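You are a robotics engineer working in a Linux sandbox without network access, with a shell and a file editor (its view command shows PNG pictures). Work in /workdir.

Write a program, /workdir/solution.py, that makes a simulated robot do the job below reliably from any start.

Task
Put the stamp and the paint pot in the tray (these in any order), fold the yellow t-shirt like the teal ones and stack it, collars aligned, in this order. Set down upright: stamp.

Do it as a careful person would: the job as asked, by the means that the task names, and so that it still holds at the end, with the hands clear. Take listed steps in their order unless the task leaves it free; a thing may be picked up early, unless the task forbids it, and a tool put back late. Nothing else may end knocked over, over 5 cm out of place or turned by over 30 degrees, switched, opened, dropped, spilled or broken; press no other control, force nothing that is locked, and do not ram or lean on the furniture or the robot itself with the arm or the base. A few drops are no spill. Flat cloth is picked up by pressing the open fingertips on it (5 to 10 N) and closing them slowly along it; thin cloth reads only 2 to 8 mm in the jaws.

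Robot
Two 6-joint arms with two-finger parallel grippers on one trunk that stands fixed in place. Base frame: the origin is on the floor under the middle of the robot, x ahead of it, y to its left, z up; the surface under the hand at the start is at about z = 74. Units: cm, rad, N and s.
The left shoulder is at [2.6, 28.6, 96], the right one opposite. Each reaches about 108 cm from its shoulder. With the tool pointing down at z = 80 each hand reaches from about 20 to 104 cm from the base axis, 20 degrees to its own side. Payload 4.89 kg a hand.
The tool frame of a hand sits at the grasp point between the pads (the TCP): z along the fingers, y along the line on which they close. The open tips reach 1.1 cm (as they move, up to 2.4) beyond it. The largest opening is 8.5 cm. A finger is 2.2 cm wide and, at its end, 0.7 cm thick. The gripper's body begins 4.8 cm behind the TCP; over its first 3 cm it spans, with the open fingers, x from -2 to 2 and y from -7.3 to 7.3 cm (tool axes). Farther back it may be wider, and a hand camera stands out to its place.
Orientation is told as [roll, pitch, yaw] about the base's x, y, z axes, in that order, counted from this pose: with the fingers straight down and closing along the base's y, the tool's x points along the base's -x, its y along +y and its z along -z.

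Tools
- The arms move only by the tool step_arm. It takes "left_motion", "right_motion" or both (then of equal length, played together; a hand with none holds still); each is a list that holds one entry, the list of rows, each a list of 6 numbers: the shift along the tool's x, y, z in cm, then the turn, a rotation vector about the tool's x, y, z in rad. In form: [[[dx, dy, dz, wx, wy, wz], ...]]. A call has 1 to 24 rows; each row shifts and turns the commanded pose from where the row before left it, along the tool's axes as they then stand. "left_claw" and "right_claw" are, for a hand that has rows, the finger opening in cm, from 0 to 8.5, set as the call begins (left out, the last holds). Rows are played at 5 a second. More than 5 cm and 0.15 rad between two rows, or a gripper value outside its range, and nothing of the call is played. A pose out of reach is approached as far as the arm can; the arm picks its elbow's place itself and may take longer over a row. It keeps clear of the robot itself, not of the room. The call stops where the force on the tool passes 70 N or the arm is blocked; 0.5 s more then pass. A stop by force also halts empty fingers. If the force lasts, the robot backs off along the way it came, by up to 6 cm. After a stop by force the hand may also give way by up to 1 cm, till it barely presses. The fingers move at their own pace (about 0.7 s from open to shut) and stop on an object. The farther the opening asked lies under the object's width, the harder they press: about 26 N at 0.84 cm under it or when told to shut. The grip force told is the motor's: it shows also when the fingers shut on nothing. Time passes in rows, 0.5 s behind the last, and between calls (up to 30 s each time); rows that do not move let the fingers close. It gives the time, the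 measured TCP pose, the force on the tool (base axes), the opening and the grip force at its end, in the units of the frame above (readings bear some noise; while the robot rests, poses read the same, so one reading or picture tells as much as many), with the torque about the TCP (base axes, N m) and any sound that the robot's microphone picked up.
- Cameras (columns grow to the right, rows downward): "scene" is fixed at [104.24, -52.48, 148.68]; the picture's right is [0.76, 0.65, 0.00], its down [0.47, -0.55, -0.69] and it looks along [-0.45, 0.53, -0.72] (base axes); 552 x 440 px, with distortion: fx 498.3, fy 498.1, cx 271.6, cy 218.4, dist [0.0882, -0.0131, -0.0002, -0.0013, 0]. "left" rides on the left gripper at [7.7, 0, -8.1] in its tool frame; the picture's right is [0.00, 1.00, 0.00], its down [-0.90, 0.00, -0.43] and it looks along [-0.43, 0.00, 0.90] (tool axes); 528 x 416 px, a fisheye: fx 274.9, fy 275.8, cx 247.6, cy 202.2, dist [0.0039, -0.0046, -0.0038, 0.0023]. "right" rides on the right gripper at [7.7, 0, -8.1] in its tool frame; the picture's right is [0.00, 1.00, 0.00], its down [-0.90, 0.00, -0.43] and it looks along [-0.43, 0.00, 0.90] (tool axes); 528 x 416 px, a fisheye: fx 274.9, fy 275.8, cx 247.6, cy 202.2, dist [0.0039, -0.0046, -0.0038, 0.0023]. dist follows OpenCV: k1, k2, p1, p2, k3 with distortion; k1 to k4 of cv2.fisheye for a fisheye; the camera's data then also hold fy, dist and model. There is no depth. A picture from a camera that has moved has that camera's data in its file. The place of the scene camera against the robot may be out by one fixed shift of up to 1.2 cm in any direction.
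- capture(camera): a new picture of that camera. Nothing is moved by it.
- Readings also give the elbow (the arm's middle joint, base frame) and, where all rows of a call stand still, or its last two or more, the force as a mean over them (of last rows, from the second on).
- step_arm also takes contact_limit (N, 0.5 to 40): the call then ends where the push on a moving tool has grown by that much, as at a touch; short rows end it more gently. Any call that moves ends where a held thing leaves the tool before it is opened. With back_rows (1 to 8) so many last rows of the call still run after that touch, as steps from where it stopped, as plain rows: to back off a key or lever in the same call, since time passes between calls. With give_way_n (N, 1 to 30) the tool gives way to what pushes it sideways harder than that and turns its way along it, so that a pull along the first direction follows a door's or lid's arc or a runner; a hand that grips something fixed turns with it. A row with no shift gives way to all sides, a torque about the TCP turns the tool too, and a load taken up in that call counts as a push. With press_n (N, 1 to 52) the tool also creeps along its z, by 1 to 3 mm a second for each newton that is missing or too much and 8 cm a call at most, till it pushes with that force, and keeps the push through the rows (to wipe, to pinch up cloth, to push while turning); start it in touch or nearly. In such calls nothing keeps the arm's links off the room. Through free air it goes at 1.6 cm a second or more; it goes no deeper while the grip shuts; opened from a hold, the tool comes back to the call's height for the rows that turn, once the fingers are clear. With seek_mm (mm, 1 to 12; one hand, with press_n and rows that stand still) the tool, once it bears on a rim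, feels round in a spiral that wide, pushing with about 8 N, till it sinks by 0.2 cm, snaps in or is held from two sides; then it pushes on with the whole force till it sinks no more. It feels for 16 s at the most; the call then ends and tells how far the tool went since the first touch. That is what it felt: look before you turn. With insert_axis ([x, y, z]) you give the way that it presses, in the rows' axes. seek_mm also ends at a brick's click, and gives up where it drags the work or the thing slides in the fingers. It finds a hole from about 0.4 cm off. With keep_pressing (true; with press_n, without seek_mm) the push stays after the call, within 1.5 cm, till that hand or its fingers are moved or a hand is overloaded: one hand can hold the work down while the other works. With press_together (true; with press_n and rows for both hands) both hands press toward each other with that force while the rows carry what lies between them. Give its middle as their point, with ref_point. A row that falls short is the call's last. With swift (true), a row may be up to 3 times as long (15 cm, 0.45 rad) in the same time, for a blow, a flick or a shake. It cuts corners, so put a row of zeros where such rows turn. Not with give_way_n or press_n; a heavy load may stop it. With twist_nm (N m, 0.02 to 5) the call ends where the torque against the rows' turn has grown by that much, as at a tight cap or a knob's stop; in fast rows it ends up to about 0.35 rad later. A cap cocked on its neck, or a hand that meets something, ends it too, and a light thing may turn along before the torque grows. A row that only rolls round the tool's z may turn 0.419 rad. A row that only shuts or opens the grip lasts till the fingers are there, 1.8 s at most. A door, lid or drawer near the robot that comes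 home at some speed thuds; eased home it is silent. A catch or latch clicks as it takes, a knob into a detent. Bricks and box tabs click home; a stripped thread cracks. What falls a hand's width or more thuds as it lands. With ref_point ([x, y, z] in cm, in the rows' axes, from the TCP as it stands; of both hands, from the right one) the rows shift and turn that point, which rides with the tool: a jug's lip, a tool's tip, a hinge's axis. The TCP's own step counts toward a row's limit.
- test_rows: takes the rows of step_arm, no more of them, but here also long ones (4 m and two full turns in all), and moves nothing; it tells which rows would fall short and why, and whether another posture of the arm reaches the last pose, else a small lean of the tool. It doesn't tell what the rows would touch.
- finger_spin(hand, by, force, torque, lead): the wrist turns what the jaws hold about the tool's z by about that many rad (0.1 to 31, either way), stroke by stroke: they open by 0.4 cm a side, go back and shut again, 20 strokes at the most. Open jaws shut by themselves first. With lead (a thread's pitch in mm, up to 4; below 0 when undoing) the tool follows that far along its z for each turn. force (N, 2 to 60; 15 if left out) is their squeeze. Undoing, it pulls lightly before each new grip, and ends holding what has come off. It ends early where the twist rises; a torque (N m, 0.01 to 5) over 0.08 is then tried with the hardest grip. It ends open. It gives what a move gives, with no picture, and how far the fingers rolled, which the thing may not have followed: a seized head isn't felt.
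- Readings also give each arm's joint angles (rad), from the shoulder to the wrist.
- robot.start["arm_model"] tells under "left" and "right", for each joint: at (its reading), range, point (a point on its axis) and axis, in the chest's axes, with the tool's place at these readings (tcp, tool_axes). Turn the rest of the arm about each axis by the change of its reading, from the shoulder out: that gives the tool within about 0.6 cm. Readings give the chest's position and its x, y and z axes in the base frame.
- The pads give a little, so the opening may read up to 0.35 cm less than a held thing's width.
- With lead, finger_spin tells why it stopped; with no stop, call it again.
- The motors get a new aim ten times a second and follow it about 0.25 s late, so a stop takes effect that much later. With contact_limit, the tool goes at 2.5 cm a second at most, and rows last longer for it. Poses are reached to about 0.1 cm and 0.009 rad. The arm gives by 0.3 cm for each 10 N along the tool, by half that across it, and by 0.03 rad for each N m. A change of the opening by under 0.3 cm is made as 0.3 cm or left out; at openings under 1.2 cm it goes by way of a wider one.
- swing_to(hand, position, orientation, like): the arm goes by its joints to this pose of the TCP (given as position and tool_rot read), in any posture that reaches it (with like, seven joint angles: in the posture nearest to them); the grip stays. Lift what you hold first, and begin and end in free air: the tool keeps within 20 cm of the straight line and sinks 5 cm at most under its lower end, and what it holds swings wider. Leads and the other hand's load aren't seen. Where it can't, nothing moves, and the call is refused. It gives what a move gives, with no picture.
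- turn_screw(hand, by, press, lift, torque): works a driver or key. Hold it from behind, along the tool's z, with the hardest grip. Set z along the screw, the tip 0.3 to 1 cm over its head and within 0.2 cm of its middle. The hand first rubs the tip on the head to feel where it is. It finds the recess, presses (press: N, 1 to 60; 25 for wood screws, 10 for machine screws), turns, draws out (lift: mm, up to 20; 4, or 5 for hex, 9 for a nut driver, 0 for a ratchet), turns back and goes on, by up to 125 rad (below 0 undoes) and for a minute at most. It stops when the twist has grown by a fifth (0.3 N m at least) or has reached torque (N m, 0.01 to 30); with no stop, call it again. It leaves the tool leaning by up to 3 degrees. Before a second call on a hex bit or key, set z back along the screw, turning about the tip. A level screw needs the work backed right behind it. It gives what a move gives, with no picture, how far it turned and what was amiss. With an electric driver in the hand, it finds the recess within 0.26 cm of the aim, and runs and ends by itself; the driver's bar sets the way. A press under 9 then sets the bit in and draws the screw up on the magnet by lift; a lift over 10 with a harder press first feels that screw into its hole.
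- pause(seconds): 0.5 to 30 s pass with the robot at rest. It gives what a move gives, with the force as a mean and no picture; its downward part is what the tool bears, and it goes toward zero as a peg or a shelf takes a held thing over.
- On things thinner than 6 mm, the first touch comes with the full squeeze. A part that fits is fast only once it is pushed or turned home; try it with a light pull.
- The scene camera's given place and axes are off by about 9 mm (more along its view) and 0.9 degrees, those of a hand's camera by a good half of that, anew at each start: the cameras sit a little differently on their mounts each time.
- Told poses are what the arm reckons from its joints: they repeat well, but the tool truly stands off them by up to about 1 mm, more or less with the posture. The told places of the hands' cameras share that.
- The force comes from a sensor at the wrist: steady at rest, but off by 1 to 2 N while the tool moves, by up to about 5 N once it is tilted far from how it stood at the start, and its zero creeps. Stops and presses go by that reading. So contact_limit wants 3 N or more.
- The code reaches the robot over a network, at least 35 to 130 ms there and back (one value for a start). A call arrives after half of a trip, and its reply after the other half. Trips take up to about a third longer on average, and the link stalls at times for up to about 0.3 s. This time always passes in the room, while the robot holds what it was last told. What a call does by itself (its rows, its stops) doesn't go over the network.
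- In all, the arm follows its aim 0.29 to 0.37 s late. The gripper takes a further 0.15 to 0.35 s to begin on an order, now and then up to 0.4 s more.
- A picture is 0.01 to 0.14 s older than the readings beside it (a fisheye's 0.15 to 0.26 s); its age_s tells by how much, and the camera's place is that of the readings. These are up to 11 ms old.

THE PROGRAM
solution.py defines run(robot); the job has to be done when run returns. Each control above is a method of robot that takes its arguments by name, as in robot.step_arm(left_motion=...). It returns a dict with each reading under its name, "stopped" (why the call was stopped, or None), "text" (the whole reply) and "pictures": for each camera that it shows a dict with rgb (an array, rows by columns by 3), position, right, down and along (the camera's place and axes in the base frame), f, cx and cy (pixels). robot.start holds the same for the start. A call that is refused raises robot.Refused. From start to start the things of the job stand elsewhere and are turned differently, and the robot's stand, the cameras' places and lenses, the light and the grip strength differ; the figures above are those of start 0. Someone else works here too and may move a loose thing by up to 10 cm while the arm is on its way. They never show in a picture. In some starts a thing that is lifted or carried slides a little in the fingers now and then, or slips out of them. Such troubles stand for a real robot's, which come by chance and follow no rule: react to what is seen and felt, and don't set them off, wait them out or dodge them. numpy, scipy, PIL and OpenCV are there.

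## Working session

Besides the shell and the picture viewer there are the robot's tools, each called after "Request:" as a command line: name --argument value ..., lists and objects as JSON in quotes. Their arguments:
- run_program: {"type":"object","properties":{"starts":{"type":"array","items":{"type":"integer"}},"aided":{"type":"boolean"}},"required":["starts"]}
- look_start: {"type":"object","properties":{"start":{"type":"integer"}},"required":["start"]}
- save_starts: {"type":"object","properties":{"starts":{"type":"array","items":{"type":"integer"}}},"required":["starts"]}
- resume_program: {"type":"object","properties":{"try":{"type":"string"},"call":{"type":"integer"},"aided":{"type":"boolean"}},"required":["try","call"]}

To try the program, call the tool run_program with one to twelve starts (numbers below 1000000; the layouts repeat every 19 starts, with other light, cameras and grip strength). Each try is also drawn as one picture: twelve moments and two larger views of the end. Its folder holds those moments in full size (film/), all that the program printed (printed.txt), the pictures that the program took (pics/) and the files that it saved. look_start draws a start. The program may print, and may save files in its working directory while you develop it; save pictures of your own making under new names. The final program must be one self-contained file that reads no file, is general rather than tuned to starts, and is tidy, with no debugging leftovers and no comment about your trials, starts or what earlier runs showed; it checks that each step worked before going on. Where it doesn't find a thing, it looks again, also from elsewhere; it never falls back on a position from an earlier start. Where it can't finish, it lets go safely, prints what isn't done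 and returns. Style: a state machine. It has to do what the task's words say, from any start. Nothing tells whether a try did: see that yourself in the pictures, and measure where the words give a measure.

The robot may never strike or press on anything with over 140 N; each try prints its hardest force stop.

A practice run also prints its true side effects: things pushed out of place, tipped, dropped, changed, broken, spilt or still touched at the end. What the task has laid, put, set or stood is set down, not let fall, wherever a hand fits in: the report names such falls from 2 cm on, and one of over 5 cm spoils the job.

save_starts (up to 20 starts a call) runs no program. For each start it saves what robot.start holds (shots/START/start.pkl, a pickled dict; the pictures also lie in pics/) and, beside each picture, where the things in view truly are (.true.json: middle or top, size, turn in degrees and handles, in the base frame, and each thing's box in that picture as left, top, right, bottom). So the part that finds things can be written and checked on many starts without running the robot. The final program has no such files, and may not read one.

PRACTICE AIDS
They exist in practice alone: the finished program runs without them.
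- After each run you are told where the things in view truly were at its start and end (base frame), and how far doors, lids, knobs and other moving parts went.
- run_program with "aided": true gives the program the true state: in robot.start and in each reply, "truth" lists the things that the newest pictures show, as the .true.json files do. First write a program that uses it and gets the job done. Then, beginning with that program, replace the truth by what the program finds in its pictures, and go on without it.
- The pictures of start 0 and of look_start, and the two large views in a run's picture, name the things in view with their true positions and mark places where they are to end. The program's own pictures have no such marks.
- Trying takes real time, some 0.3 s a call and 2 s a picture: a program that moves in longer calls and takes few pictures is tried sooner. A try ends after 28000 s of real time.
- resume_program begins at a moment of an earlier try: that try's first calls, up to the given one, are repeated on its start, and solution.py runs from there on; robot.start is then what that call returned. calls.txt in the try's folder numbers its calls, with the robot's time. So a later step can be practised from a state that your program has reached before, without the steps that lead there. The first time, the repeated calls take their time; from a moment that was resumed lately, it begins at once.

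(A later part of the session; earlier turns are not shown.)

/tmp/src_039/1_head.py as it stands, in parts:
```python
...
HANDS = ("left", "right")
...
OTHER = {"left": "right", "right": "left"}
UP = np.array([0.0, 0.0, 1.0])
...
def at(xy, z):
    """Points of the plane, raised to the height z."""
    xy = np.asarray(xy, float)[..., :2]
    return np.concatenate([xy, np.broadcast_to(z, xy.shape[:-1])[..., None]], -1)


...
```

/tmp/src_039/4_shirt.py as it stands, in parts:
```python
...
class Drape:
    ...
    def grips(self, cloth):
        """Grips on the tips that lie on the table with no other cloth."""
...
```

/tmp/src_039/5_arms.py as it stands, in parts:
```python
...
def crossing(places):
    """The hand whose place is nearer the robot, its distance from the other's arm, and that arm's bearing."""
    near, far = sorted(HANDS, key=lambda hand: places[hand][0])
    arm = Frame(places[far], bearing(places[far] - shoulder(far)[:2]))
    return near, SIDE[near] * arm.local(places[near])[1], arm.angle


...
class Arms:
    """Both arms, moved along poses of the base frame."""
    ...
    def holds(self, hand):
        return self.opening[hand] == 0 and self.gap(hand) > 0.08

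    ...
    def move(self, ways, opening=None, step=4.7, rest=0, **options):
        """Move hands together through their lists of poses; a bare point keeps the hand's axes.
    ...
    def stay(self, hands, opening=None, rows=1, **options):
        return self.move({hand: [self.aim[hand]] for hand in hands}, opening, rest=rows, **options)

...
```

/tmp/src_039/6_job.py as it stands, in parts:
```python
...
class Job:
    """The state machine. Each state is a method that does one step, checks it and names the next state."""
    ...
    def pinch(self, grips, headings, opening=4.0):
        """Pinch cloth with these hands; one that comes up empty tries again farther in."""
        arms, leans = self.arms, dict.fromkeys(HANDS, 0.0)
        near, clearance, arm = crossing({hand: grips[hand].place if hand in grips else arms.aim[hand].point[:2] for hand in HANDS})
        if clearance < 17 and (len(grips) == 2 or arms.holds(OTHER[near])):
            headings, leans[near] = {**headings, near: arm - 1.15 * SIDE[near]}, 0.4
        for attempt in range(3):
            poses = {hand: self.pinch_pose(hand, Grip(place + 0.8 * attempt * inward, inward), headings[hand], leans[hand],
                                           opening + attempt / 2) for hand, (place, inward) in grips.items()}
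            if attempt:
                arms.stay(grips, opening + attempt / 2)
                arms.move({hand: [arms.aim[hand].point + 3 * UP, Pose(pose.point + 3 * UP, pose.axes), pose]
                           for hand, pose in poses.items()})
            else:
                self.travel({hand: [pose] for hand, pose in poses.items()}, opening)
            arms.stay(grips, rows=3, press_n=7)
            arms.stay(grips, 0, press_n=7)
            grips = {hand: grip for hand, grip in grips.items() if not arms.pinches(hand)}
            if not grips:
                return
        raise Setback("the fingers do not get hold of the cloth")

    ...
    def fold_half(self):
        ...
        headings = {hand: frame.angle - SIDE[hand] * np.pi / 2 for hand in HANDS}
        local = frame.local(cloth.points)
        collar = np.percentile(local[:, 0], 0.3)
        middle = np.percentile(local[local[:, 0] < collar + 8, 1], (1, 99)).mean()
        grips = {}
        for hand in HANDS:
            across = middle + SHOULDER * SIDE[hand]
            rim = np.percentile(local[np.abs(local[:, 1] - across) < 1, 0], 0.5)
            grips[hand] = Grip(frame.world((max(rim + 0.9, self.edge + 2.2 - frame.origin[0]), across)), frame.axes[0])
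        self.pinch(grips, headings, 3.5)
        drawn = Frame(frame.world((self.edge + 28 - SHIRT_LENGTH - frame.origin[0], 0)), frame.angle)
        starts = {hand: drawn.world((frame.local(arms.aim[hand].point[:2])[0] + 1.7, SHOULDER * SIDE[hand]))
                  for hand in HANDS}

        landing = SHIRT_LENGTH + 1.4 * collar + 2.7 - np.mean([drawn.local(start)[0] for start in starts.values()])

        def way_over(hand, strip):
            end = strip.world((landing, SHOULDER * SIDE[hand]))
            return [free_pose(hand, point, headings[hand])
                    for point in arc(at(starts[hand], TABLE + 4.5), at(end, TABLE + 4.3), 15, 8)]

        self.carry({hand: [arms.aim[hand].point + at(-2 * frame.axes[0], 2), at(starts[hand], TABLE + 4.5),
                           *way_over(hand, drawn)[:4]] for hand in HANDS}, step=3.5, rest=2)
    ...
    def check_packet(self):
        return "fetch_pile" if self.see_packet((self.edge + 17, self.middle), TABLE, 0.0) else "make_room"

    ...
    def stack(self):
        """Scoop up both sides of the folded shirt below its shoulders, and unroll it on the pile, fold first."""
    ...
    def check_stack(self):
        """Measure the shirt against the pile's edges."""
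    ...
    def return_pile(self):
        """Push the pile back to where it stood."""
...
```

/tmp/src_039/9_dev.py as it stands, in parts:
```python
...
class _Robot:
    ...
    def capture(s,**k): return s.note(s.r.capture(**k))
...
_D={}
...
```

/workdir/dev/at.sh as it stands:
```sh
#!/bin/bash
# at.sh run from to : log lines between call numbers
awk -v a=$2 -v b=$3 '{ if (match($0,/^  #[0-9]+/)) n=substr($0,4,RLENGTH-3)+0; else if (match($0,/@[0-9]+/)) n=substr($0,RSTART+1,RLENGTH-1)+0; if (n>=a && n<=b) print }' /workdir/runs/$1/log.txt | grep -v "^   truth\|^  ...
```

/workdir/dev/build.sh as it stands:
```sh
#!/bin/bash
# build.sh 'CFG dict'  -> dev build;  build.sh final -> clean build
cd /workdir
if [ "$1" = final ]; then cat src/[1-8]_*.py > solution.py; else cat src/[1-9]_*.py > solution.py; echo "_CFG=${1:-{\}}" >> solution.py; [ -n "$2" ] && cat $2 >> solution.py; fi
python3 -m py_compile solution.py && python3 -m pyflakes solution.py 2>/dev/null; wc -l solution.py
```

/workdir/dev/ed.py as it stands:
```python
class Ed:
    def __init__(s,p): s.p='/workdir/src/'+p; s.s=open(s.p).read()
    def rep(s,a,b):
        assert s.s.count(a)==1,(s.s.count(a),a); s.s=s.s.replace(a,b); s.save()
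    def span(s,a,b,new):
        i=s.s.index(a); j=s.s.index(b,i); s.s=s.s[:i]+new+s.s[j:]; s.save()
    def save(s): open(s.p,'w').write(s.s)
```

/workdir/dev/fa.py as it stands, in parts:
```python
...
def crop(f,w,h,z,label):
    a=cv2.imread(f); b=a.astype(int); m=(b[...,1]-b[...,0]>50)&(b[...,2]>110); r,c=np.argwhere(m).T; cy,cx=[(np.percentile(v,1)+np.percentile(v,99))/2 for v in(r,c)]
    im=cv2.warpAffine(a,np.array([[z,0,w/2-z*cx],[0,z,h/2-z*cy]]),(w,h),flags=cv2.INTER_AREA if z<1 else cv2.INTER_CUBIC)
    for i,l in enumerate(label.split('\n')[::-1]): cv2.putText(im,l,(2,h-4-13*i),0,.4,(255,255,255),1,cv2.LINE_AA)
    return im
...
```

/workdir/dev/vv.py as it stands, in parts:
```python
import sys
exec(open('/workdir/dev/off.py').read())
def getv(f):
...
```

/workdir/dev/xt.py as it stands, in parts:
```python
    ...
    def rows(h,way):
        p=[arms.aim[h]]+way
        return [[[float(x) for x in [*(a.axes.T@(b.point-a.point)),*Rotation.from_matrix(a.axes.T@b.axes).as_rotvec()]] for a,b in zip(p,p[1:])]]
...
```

View /workdir/viz/a.png

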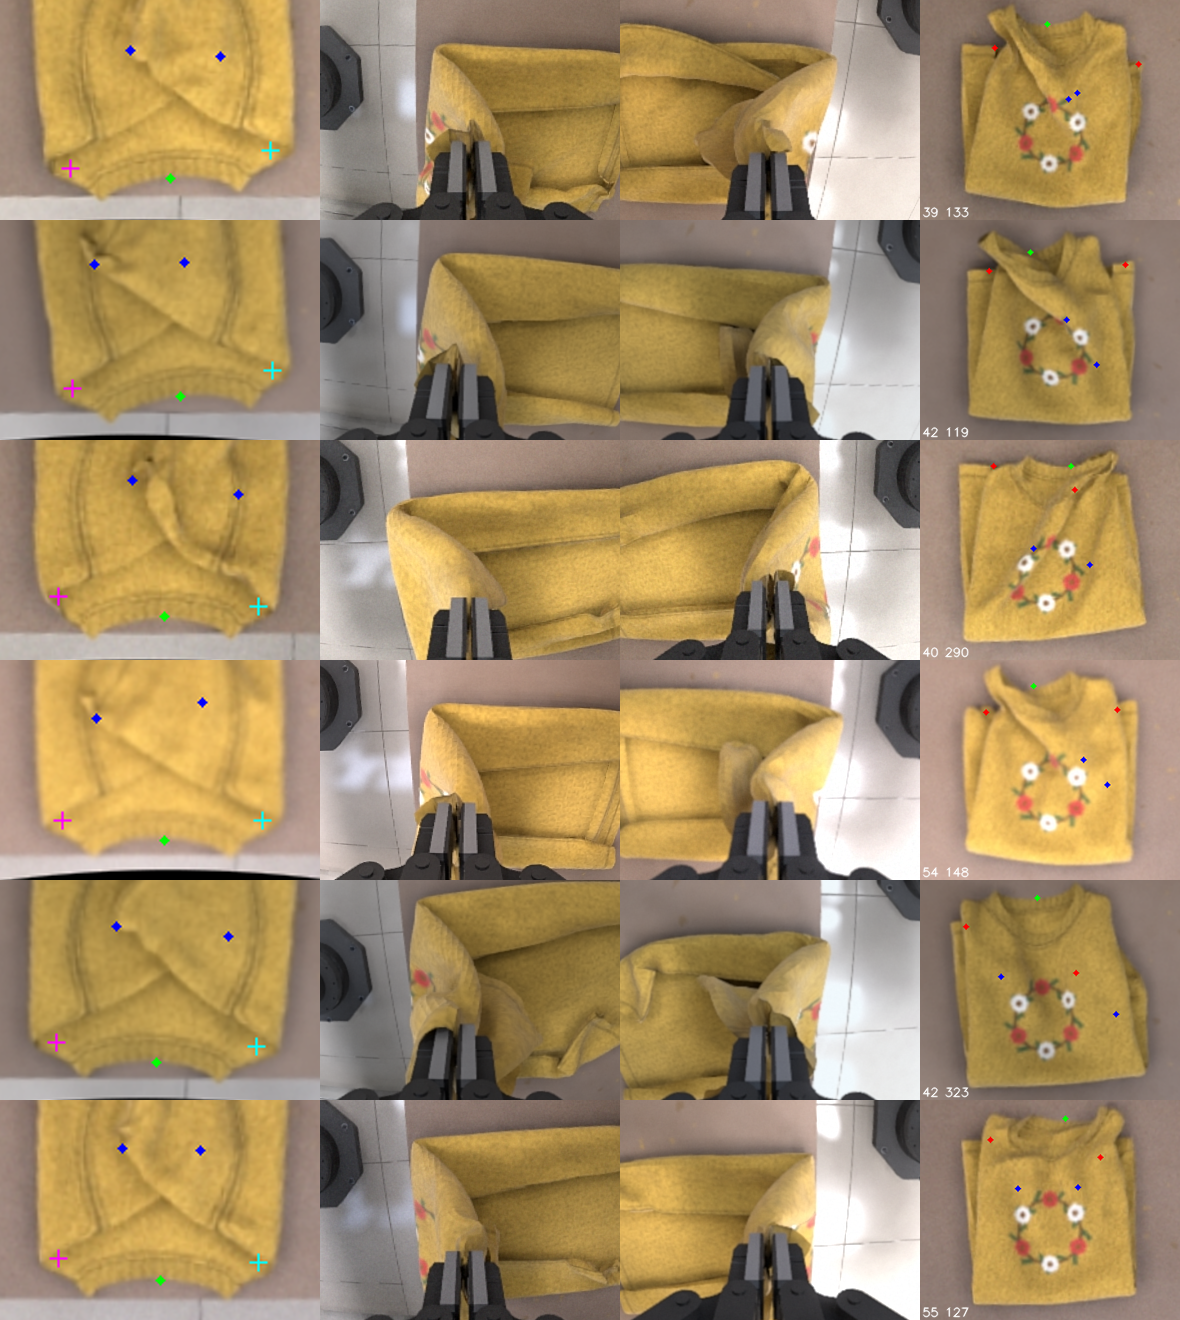

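```bash
cd /workdir; cat > dev/xhalf.py <<'P'
_shots=[]
def _shoot(job,tag):
    row=[]
    for cam in ('left','right','scene'):
        p=job.robot.r.capture(camera=cam)['pictures'][cam]
        if cam=='scene':
            c=np.mean([job.arms.aim[h].point for h in HANDS],0)-(5,0,3); A=np.stack([p[k] for k in('right','down','along')],1); v=(c-p['position'])@A; u=v[:2]/v[2]*p['f']+(p['cx'],p['cy'])
            im=cv2.warpAffine(p['rgb'],np.array([[1.6,0,160-1.6*u[0]],[0,1.6,110-1.6*u[1]]]),(320,220),flags=cv2.INTER_CUBIC)
        else: im=np.ascontiguousarray(p['rgb'][110:330,90:410])
        row.append(im)
    cv2.putText(row[0],tag,(3,14),0,.5,(255,0,0)); _shots.append(np.hstack(row)); cv2.imwrite('shots.png',np.vstack(_shots)[...,::-1])
_st=Arms.stay
_rel=Job.release
def _release(s,brushes,opening=3.0):
    if _D['state']!='fold_half': return _rel(s,brushes,opening)
    _shoot(s,'landed'); s.arms.stay(brushes,opening); _shoot(s,'open')
    s.arms.move({h:[s.arms.aim[h].point+at(b,0.6)] for h,b in brushes.items()},step=2); _shoot(s,'brushed')
    s.arms.move({h:[s.arms.aim[h].point+5*UP] for h in brushes},step=2); _shoot(s,'up')
Job.release=_release
_pin=Job.pinch
def _pinch(s,*a,**k):
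    _pin(s,*a,**k); _shoot(s,'pinched')
Job.pinch=_pinch
P
dev/build.sh "{'stop':['gather','stack','make_room','fetch_pile']}" dev/xhalf.py; sed -n 140,150p runs/039_start54/calls.txt | cut -c1-120; ls runs/039_start54/st14*
```

```text
1683 solution.py
140 333.3 s step_arm
141 334.8 s step_arm
142 338.7 s step_arm
143 340.1 s step_arm
144 341.4 s step_arm
145 344.4 s step_arm
146 344.5 s capture
147 346.0 s step_arm
148 346.0 s capture
149 350.0 s step_arm
150 351.2 s step_arm
runs/039_start54/st144_fold_sides.pkl
runs/039_start54/st146_fold_half.pkl
```

Request:
resume_program --try "039_start54" --call 146 --aided true

```text
start 54: the program ran to its end; ended at 375 s after 31 calls; force stops 0; side effects: tee tray was pushed out of place; picture: runs/040_start54/film.png
truly, at the start (base frame, cm): stamp middle [78.8, 8.8, 77.1], turned 14.0 degrees; tray top [79.1, 20.8, 74.4], turned 79.0 degrees; paint pot middle [85.1, 0.6, 76.7], turned 70.0 degrees; yellow t-shirt middle [85.2, -18.9, 77.0], its own corners (two of the hem, then the upper outer ends) [[77.5, -16.9, 74.2], [84.1, -21.8, 74.5], [84.0, -27.5, 74.1], [79.7, -10.0, 74.1]], the middle of its top edge [95.1, -21.4, 74.9], 18% lying open; tray middle [79.1, 20.8, 75.1], turned 79.0 degrees; folded teal t-shirt middle [85.6, -42.7, 77.1], turned -95.0 degrees; folded teal t-shirt middle [86.5, -44.0, 75.0], turned -97.0 degrees
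truly, at the end (base frame, cm): stamp middle [78.4, 40.1, 77.5], turned 14.0 degrees; tray top [82.8, 39.1, 74.4], turned 79.0 degrees; paint pot middle [87.5, 38.2, 77.1], turned 70.0 degrees; yellow t-shirt middle [76.1, -1.6, 75.3], its own corners (two of the hem, then the upper outer ends) [[84.6, 7.2, 74.4], [84.4, -9.6, 74.4], [74.2, -7.2, 74.8], [78.5, -5.4, 75.7]], the middle of its top edge [87.8, 0.2, 74.2], 28% lying open; tray middle [82.8, 39.1, 75.1], turned 79.0 degrees; folded teal t-shirt middle [85.6, -42.7, 77.1], turned -95.0 degrees; folded teal t-shirt middle [86.5, -44.0, 75.0], turned -97.0 degrees
Not done: the yellow t-shirt is not folded and stacked neatly; the tray is not back in its place
```

```bash
cd /workdir; R=$(ls runs | tail -1); dev/at.sh $R 0 999 F | cut -c1-200; cp runs/$R/shots.png viz/a.png
```

```text
resume /workdir/runs/039_start54/st146_fold_half.pkl 0.06
 == fold_half @146 t=344 real 0 
 #147 l [56. 34. 105.7] F[0.5 -0.3 -0.2] g3.04 r [68.7 -0. 121.9] F[0.7 -0.1 -0.2] g8.47 
 pinch {'left': array([61.1, 7.4]), 'right': array([61.1, -8.6])}
 #149 l [61. 7.5 76.7] F[0. 0.6 5.7] g3.57 r [60.9 -8.7 77.] F[0.1 -0.5 0.7] g3.57 
 #150 l [61. 7.4 76.7] F[0.8 0.3 5.3] g3.57 r [61. -8.7 76.7] F[-0.6 -0.8 5.7] g3.61 press_n 
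 #151 l [61. 7.4 76.7] F[-1.3 -0.5 7.4] g0.42 r [61.1 -8.6 76.8] F[1.2 0.9 8.1] g0.46 press_n 
 #152 l [64. 7.5 93.1] F[-0.2 -2.3 -0.4] g0.42 r [64.1 -8.4 93.] F[-0.7 2.4 -1.1] g0.42 
 drift [[-11.4, -11.6, -11.6, -11.7, -11.7, -11.9, -11.9], [9.8, 9.8, 10.0, 10.0, 9.9, 9.9, 9.7]] [[-10.7, -10.9, -10.9, -11.0, -11.0, -11.0, -11.2], [10.5, 10.7, 10.9, 1
 #155 l [85.7 6.9 78.] F[0.7 -2.7 0.9] g0.42 r [85.4 -9.2 77.9] F[0.6 1.9 2.] g0.42 
 #156 l [85.7 6.9 78.] F[0.4 -0.2 0.3] g3.0 r [85.4 -9.2 77.8] F[-0.1 0. -0.3] g3.0 
 #157 l [88.7 6.9 78.5] F[-0.1 0. 0.2] g3.0 r [88.4 -9.2 78.4] F[-0.3 0. 0.1] g3.0 
 #158 l [88.7 6.9 83.6] F[-0.1 -0.6 0.] g3.0 r [88.4 -9.2 83.4] F[-0.3 -0.9 -0.5] g3.0 
 == check_packet @158 t=367 real 104 
 #159 l [56. 33.8 105.9] F[0.5 -0.3 -0.3] g3.0 r [77.1 -3.1 110.5] F[0. -0.3 -1.] g8.51 
 packet [77.4 -1.] [24. 21.6] -5 size/stray/fill/centre/collar [0.13, 1.49, 1.57, 0.47, 0.26]
 == make_room @160 t=371 real 109 
 #161 r [56. -34. 106.] F[0.3 0.2 0.3] g8.51 
 #162 l [56. 33.8 105.9] F[0.1 -0.2 -0.3] g3.0 
Not done: the yellow t-shirt is not folded and stacked neatly; the tray is not back in its place
 == end t=375 real 111
```

View /workdir/viz/a.png

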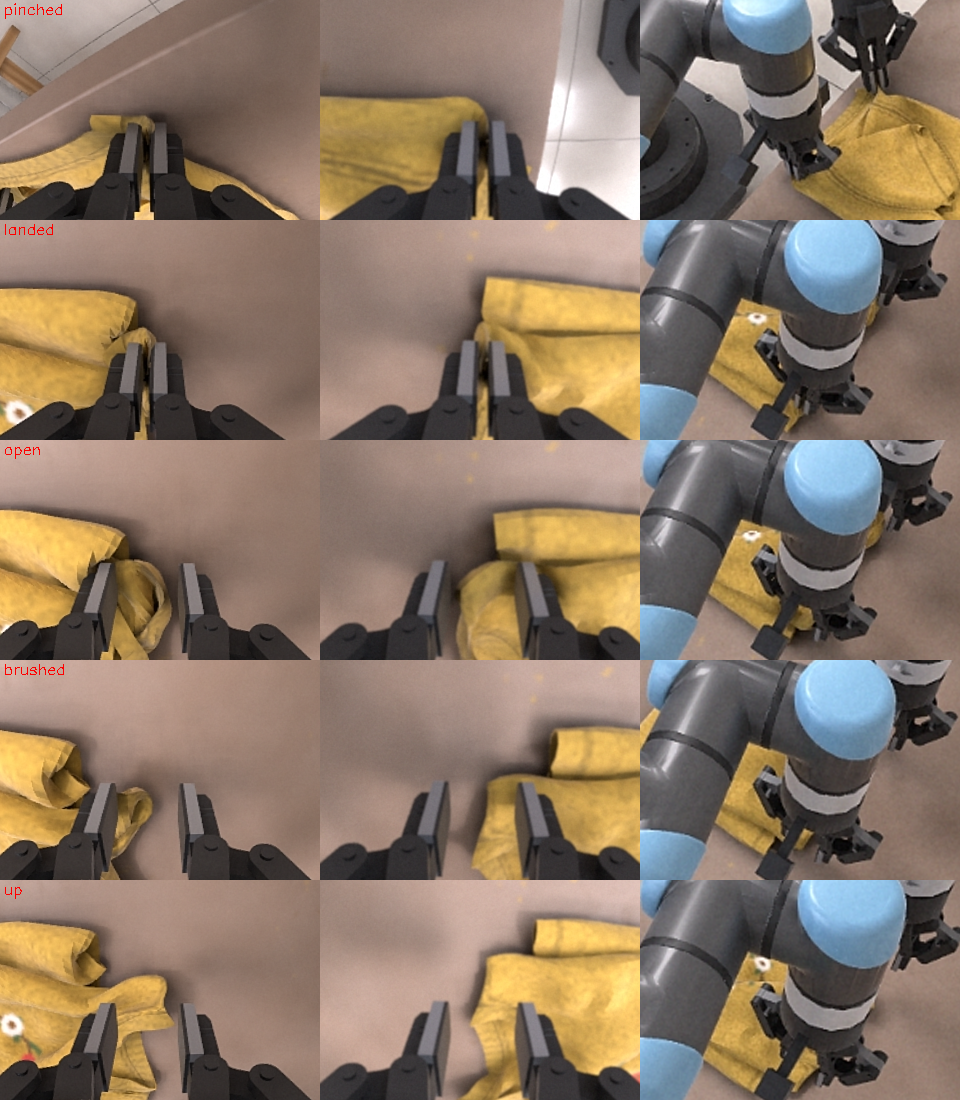

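```bash
cd /workdir; cat > /tmp/e.py <<'E'
import sys; sys.path.insert(0,'/workdir/dev')
from ed import Ed
e=Ed('6_job.py')
e.rep('''        near, clearance, arm = crossing({hand: grips[hand].place if hand in grips else arms.aim[hand].point[:2] for hand in HANDS})
        if clearance < 17 and (len(grips) == 2 or arms.holds(OTHER[near])):
''','''        places = {hand: grips[hand].place if hand in grips else arms.aim[hand].point[:2] for hand in HANDS}
        near, clearance, arm = crossing(places)
        staggered = abs(places["left"][0] - places["right"][0]) > 6
        if staggered and clearance < 17 and (len(grips) == 2 or arms.holds(OTHER[near])):
''')
e.rep("1.4 * collar + 2.7 -","1.3 * collar + 1.4 -")
E
python3 /tmp/e.py; dev/build.sh "{'stop':['gather','stack','make_room','fetch_pile']}" dev/xhalf.py
cat > dev/lh.sh <<'S'
#!/bin/bash
cd /workdir; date; R=$(ls runs | tail -1); dev/at.sh $R 0 999 F | cut -c1-200 | grep -v "g8.5\|drift\|resume" | head -${1:-16}
python3 - runs/$R <<'P'
import sys,cv2,glob,numpy as np; sys.path.insert(0,'dev'); from fa import crop
a=cv2.imread(sys.argv[1]+'/shots.png'); rows=[a[i:i+220,:640] for i in range(0,a.shape[0],220)]
rows.append(np.hstack([crop(glob.glob(sys.argv[1]+'/c*check_packet.png')[0],320,220,1.3,''),np.zeros((220,320,3),np.uint8)]))
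while len(rows)%2: rows.append(np.zeros_like(rows[0]))
cv2.imwrite('viz/a.png',np.vstack([np.hstack(rows[i:i+2]) for i in range(0,len(rows),2)]))
P
S
chmod +x dev/lh.sh
```

```text
1685 solution.py
```

Request:
resume_program --try "039_start54" --call 146 --aided true

```text
start 54: the program ran to its end; ended at 381 s after 35 calls; force stops 0; side effects: tee tray was pushed out of place; picture: runs/041_start54/film.png
truly, at the start (base frame, cm): stamp middle [78.8, 8.8, 77.1], turned 14.0 degrees; tray top [79.1, 20.8, 74.4], turned 79.0 degrees; paint pot middle [85.1, 0.6, 76.7], turned 70.0 degrees; yellow t-shirt middle [85.2, -18.9, 77.0], its own corners (two of the hem, then the upper outer ends) [[77.5, -16.9, 74.2], [84.1, -21.8, 74.5], [84.0, -27.5, 74.1], [79.7, -10.0, 74.1]], the middle of its top edge [95.1, -21.4, 74.9], 18% lying open; tray middle [79.1, 20.8, 75.1], turned 79.0 degrees; folded teal t-shirt middle [85.6, -42.7, 77.1], turned -95.0 degrees; folded teal t-shirt middle [86.5, -44.0, 75.0], turned -97.0 degrees
truly, at the end (base frame, cm): stamp middle [78.4, 40.1, 77.5], turned 14.0 degrees; tray top [82.8, 39.1, 74.4], turned 79.0 degrees; paint pot middle [87.5, 38.2, 77.1], turned 70.0 degrees; yellow t-shirt middle [75.4, 1.9, 75.4], its own corners (two of the hem, then the upper outer ends) [[84.0, 11.1, 74.4], [85.7, -5.7, 74.4], [72.9, -4.6, 75.1], [76.0, 0.4, 74.5]], the middle of its top edge [87.5, 3.1, 74.2], 29% lying open; tray middle [82.8, 39.1, 75.1], turned 79.0 degrees; folded teal t-shirt middle [85.6, -42.7, 77.1], turned -95.0 degrees; folded teal t-shirt middle [86.5, -44.0, 75.0], turned -97.0 degrees
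Not done: the yellow t-shirt is not folded and stacked neatly; the tray is not back in its place
```

```bash
cd /workdir; dev/lh.sh
```

```text
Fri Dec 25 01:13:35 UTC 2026
 == fold_half @146 t=344 real 0 
 #147 l [55.9 34. 105.7] F[0.6 -0.4 -0.2] g3.04 r [68.7 -0. 121.9] F[0.3 0.3 0.3] g8.47 
 pinch {'left': array([61.1, 7.4]), 'right': array([61.1, -8.6])}
 #149 l [61. 7.4 76.7] F[-0.5 0.3 6.] g3.57 r [60.9 -8.7 77.1] F[0.6 -0.9 0.7] g3.57 
 #150 l [61.1 7.4 76.6] F[-0.1 1. 6.3] g3.61 r [61. -8.7 76.7] F[-0.2 -1. 6.5] g3.61 press_n 
 #151 l [61.1 7.4 76.8] F[2.2 -0.6 6.9] g0.0 r [61.1 -8.6 76.8] F[1.1 0.1 6.3] g0.49 press_n 
 #152 l [61.1 7.4 76.9] F[0.2 0. 0.2] g3.99 
 #153 l [61.8 7.5 76.7] F[0.3 -0.1 2.8] g3.99 
 #154 l [61.8 7.5 76.6] F[0.1 0.5 6.2] g3.99 press_n 
 #155 l [61.9 7.4 76.8] F[2. -0.2 6.5] g0.42 press_n 
 #156 l [63.5 7.7 93.] F[-0.2 -0.7 -0.6] g0.34 r [63. -8.4 93.1] F[-0.2 0.6 -0.4] g0.42 
 #159 l [82.9 10.9 78.] F[-0.5 -0.6 4.3] g0.42 r [84.2 -5. 78.2] F[0.2 0. 2.6] g0.42 
 #160 l [82.9 10.9 77.9] F[0.5 -0.1 1.2] g3.0 r [84.1 -5. 78.] F[0.9 0.2 0.3] g3.0 
 #161 l [85.8 11.2 78.4] F[-0.2 -0.2 0.4] g3.0 r [87.2 -4.8 78.5] F[-0.1 -0.4 -0.3] g3.0 
 #162 l [85.9 11.2 83.4] F[0.2 -0.1 -0.3] g3.0 r [87.2 -4.8 83.5] F[-1. -0.5 -1.1] g3.0 
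 == check_packet @162 t=372 real 168 
```

View /workdir/viz/a.png

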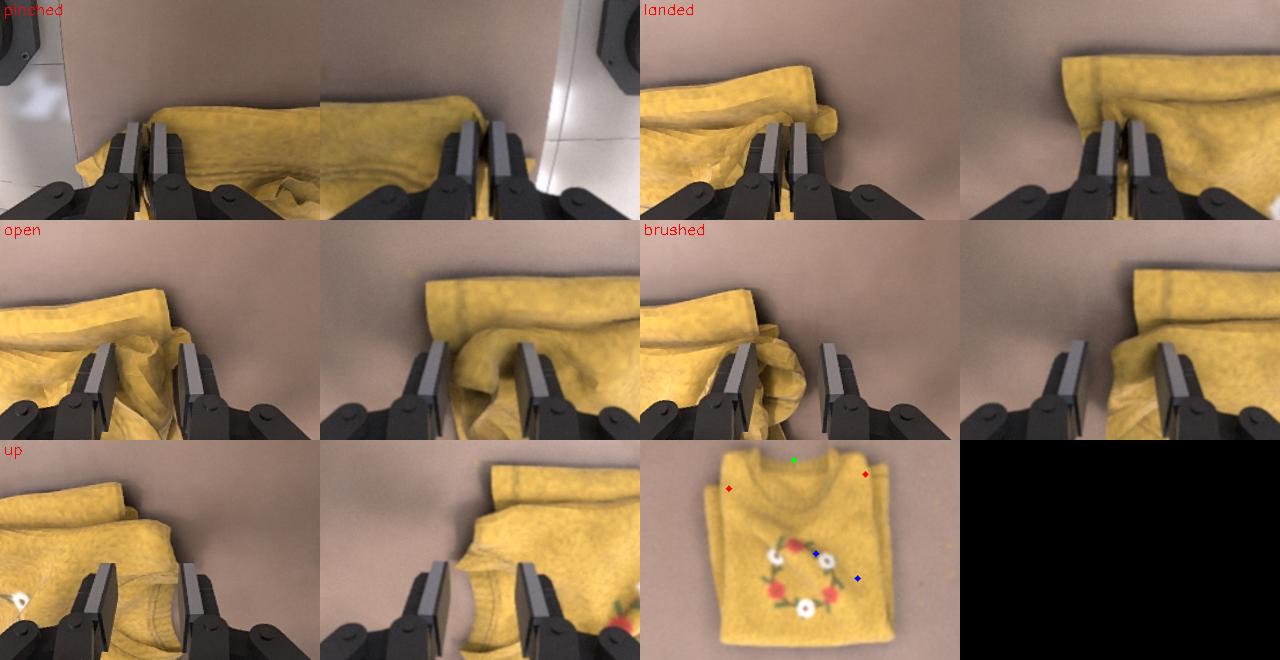

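```bash
cd /workdir; grep packet runs/041_start54/log.txt | tail -1; cat > /tmp/e.py <<'E'
import sys; sys.path.insert(0,'/workdir/dev')
from ed import Ed
e=Ed('6_job.py')
e.rep("max(rim + 0.9, self.edge + 2.2 - frame.origin[0])","max(rim + 1.35, self.edge + 2.4 - frame.origin[0])")
e.rep("self.pinch(grips, headings, 3.5)","self.pinch(grips, headings, 4.0)")
E
python3 /tmp/e.py; dev/build.sh "{'stop':['gather','stack','make_room','fetch_pile']}" dev/xhalf.py
```

```text
   packet [76.6  2.3] [23.8 22. ] 4 size/stray/fill/centre/collar [0.26, 0.5, 0.99, 0.01, 0.03]
1685 solution.py
```

Request:
resume_program --try "039_start54" --call 146 --aided true

```text
start 54: the program ran to its end; ended at 377 s after 31 calls; force stops 0; side effects: tee tray was pushed out of place; picture: runs/042_start54/film.png
truly, at the start (base frame, cm): stamp middle [78.8, 8.8, 77.1], turned 14.0 degrees; tray top [79.1, 20.8, 74.4], turned 79.0 degrees; paint pot middle [85.1, 0.6, 76.7], turned 70.0 degrees; yellow t-shirt middle [85.2, -18.9, 77.0], its own corners (two of the hem, then the upper outer ends) [[77.5, -16.9, 74.2], [84.1, -21.8, 74.5], [84.0, -27.5, 74.1], [79.7, -10.0, 74.1]], the middle of its top edge [95.1, -21.4, 74.9], 18% lying open; tray middle [79.1, 20.8, 75.1], turned 79.0 degrees; folded teal t-shirt middle [85.6, -42.7, 77.1], turned -95.0 degrees; folded teal t-shirt middle [86.5, -44.0, 75.0], turned -97.0 degrees
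truly, at the end (base frame, cm): stamp middle [78.4, 40.1, 77.5], turned 14.0 degrees; tray top [82.8, 39.1, 74.4], turned 79.0 degrees; paint pot middle [87.5, 38.2, 77.1], turned 70.0 degrees; yellow t-shirt middle [75.5, -2.0, 75.2], its own corners (two of the hem, then the upper outer ends) [[85.3, 6.5, 74.5], [85.1, -10.2, 74.3], [79.1, -2.7, 74.5], [77.5, -5.5, 75.0]], the middle of its top edge [88.0, -1.0, 74.6], 28% lying open; tray middle [82.8, 39.1, 75.1], turned 79.0 degrees; folded teal t-shirt middle [85.6, -42.7, 77.1], turned -95.0 degrees; folded teal t-shirt middle [86.5, -44.0, 75.0], turned -97.0 degrees
Not done: the yellow t-shirt is not folded and stacked neatly; the tray is not back in its place
```

```bash
cd /workdir; dev/lh.sh | grep -v "press_n" ; grep "packet \[" runs/$(ls runs | tail -1)/log.txt; grep press_n runs/$(ls runs | tail -1)/log.txt | tail -1
```

```text
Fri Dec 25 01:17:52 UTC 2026
 == fold_half @146 t=344 real 0 
 #147 l [55.9 34. 105.7] F[0.6 -0.4 -0.2] g3.04 r [68.7 -0. 121.9] F[0.3 0.3 0.3] g8.47 
 pinch {'left': array([61.5, 7.4]), 'right': array([61.6, -8.6])}
 #149 l [61.4 7.4 76.6] F[-0.9 -0.2 5.1] g4.03 r [61.4 -8.7 77.] F[0.4 -0.8 0.6] g4.03 
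 #152 l [63.2 7.7 93.1] F[-0.2 -0.5 0.1] g0.19 r [63.4 -8.5 93.] F[-0.5 0.1 -0.7] g0.46 
 #155 l [83.8 6.8 78.1] F[0.2 -0.3 1.7] g0.19 r [83.5 -9.4 78.] F[-0.2 0. 3.3] g0.46 
 #156 l [83.8 6.8 77.9] F[0.7 0. 0.8] g3.0 r [83.6 -9.4 78.] F[-0.2 0.1 -0.3] g3.04 
 #157 l [86.7 6.7 78.6] F[-0.2 -0.3 0.] g3.0 r [86.5 -9.4 78.4] F[0.1 -0.4 -0.2] g3.04 
 #158 l [86.8 6.8 83.5] F[0.2 -0.4 -0.4] g3.0 r [86.6 -9.5 83.3] F[-0.6 -0.3 -1.1] g3.04 
 == check_packet @158 t=369 real 162 
 packet [76.4 -1.3] [23.3 21.5] 1 size/stray/fill/centre/collar [0.46, 0.56, 0.46, 0.1, 0.04]
 == fetch_pile @160 t=374 real 168 
 #162 l [55.9 34. 105.8] F[-0.1 -0.3 -0.2] g3.0 
Not done: the yellow t-shirt is not folded and stacked neatly; the tray is not back in its place
   packet [76.4 -1.3] [23.3 21.5] 1 size/stray/fill/centre/collar [0.46, 0.56, 0.46, 0.1, 0.04]
  #151 [357 +5.7 r42] l [61.5  7.4 76.8] F[1.7 0.1 7.1] g0.49 r [61.5 -8.6 76.8] F[ 1.3 -0.4  7.2] g0.61 press_n 
```

View /workdir/viz/a.png

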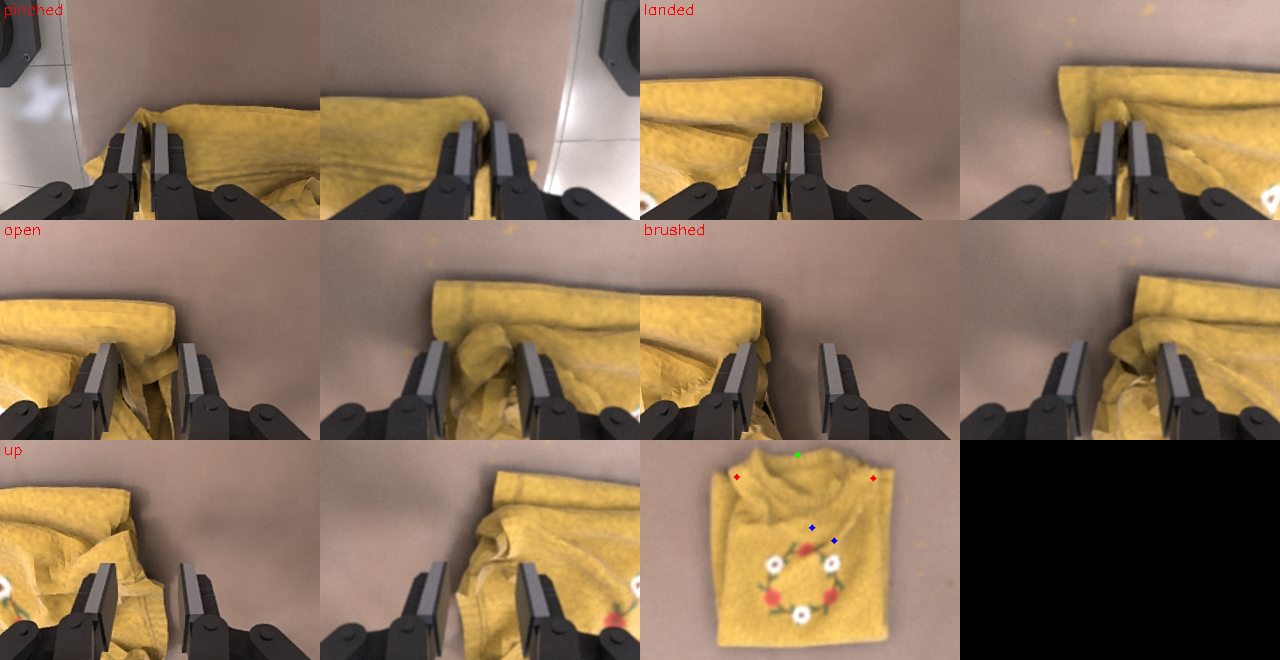

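```bash
cd /workdir; cat > dev/fs.py <<'P'
import sys,glob,cv2,numpy as np; sys.path.insert(0,'/workdir/dev'); from fa import crop
rows=[]
for run in sys.argv[1:]:
    ck=sorted(glob.glob(run+'/c*check_stack.png')); n=run.split('start')[1]
    if not ck: continue
    fs=ck[-2:]+sorted(glob.glob(run+'/c*return_pile.png'))[1:-1][-2:]+glob.glob(run+'/c*final_stack.png')
    ims=[crop(f,230,230,1.05,n+' '+f.split('/')[-1][1:-4]) for f in fs]
    if glob.glob(run+'/final.png'): ims.append(cv2.imread(run+'/final.png')[40:270,70:430])
    rows.append(np.hstack(ims))
w=max(r.shape[1] for r in rows); cv2.imwrite('/workdir/viz/a.png',np.vstack([np.pad(r,((0,0),(w-r.shape[1],0),(0,0))) for r in rows]))
P
python3 dev/fs.py runs/039_*; for s in 39 40 43 44 52 55; do echo $s; grep -h "   pile\|misses\|   packet" runs/039_start$s/log.txt | tail -9 | cut -c1-130; done
```

```text
39
   packet [77.  18.9] [24.  22.3] -1 size/stray/fill/centre/collar [0.44, 0.84, 1.86, 0.25, 0.35]
   packet [77.6 18.2] [23.6 21.1] -2 size/stray/fill/centre/collar [0.33, 1.04, 1.14, 0.36, 0.12]
   pile [ 87.4 -22.5] -18.0 goal [ 87.4 -22.5] -18.0
   packet [77.6 18.2] [23.6 21. ] -2 size/stray/fill/centre/collar [0.33, 1.07, 0.99, 0.23, 0.1]
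40
   packet [75.3 -0.9] [22.5 22.4] 5 size/stray/fill/centre/collar [0.9, 0.39, 0.39, 0.17, 0.64]
   pile [ 81.9 -54.5] 4.0 goal [ 76.5 -42.6] 4.0
   pile [ 78.7 -45. ] 2.0 goal [ 77.1 -41.4] 2.0
   pile [ 77.1 -40.6] 3.0 goal [ 77.1 -40.6] 3.0
   packet [75.3 -0.8] [22.5 22.4] 5 size/stray/fill/centre/collar [0.88, 0.38, 0.45, 0.15, 0.61]
   packet [ 77.1 -41. ] [23.1 21.6] 4 size/stray/fill/centre/collar [0.57, 0.77, 0.48, 0.07, -0.35]
   misses [[-0.9, -0.0], [-0.2, -0.1], [0.9, -0.9], [0.2, -0.8]]
   pile [ 77.3 -40.9] 6.0 home [ 82.  -54.9] 4.0
   pile [ 81.1 -56.3] 1.0 home [ 82.  -54.9] 4.0
43
   packet [75.6  0.2] [23.1 21.9] 4 size/stray/fill/centre/collar [0.55, 0.61, 0.56, 0.75, 0.5]
   pile [ 74.8 -56.6] 6.0 goal [ 72.9 -45.7] 6.0
   pile [ 73.8 -47. ] 4.0 goal [ 72.9 -45.2] 4.0
   pile [ 72.7 -44.5] 4.0 goal [ 72.7 -44.5] 4.0
   packet [75.8  0.4] [23.1 22. ] 4 size/stray/fill/centre/collar [0.59, 0.62, 0.56, 0.59, 0.53]
   packet [ 72.9 -44.4] [23.2 21.4] 3 size/stray/fill/centre/collar [0.51, 0.66, 0.15, 0.36, 0.37]
   misses [[-0.2, -0.1], [-0.4, -0.0], [0.5, 0.3], [0.8, 0.2]]
   pile [ 73.  -44.2] 3.0 home [ 75.  -56.5] 6.0
   pile [ 75.7 -56.4] 6.0 home [ 75.  -56.5] 6.0
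44
   packet [81.9 10.7] [24.  21.2] 2 size/stray/fill/centre/collar [0.15, 0.89, 0.56, 0.23, 0.17]
   pile [ 78.9 -29.6] 14.0 goal [ 78.9 -29.6] 14.0
   packet [82.1 10.9] [24.2 21.2] 2 size/stray/fill/centre/collar [0.13, 0.95, 0.71, 0.17, 0.06]
   packet [ 78.3 -30.2] [23.6 20.6] 15 size/stray/fill/centre/collar [0.47, 0.94, 0.17, 0.2, 0.1]
   misses [[-1.3, -0.6], [-0.8, 0.3], [-0.2, -0.3], [-0.7, -1.2]]
   pile [ 78.6 -30.1] 16.0 home [ 79.1 -20.1] 10.0
   pile [ 80.5 -21.9] 6.0 home [ 79.1 -20.1] 10.0
   pile [ 79.2 -19.7] 7.0 home [ 79.1 -20.1] 10.0
52
   packet [87.3 -3.1] [24.2 21.9] -2 size/stray/fill/centre/collar [0.2, 0.62, 0.72, 0.08, 0.46]
   pile [ 91.3 -43.3] 0.0 goal [ 85.9 -31.4] 0.0
   pile [ 88.  -31.4] -6.0 goal [ 86.8 -28.6] -3.0
   pile [ 87.4 -29.2] -4.0 goal [ 87.4 -29.2] -4.0
   packet [87.3 -3.1] [24.1 22. ] -2 size/stray/fill/centre/collar [0.28, 0.61, 0.79, 0.15, 0.42]
   packet [ 87.3 -29.3] [23.7 21. ] -2 size/stray/fill/centre/collar [0.27, 0.74, 0.07, 0.17, 0.59]
   misses [[-0.7, -0.0], [0.0, 0.5], [0.5, -0.3], [-0.2, -0.8]]
   pile [ 87.6 -29.1] -3.0 home [ 91.2 -43.4] 0.0
   pile [ 91.5 -42.1] 4.0 home [ 91.2 -43.4] 0.0
55
   packet [76.7  5.7] [23.7 21.3] 3 size/stray/fill/centre/collar [0.28, 0.43, 0.58, 0.05, 0.75]
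   pile [ 79.4 -36.2] -5.0 goal [ 79.4 -36.2] -5.0
   packet [76.7  5.7] [23.7 21.3] 3 size/stray/fill/centre/collar [0.27, 0.54, 0.6, 0.07, 0.72]
   packet [ 79.6 -36.2] [23.5 21. ] -4 size/stray/fill/centre/collar [0.37, 0.6, 0.17, 0.13, 0.7]
   misses [[-0.4, -0.1], [-0.0, 0.4], [0.7, -0.0], [0.3, -0.5]]
```

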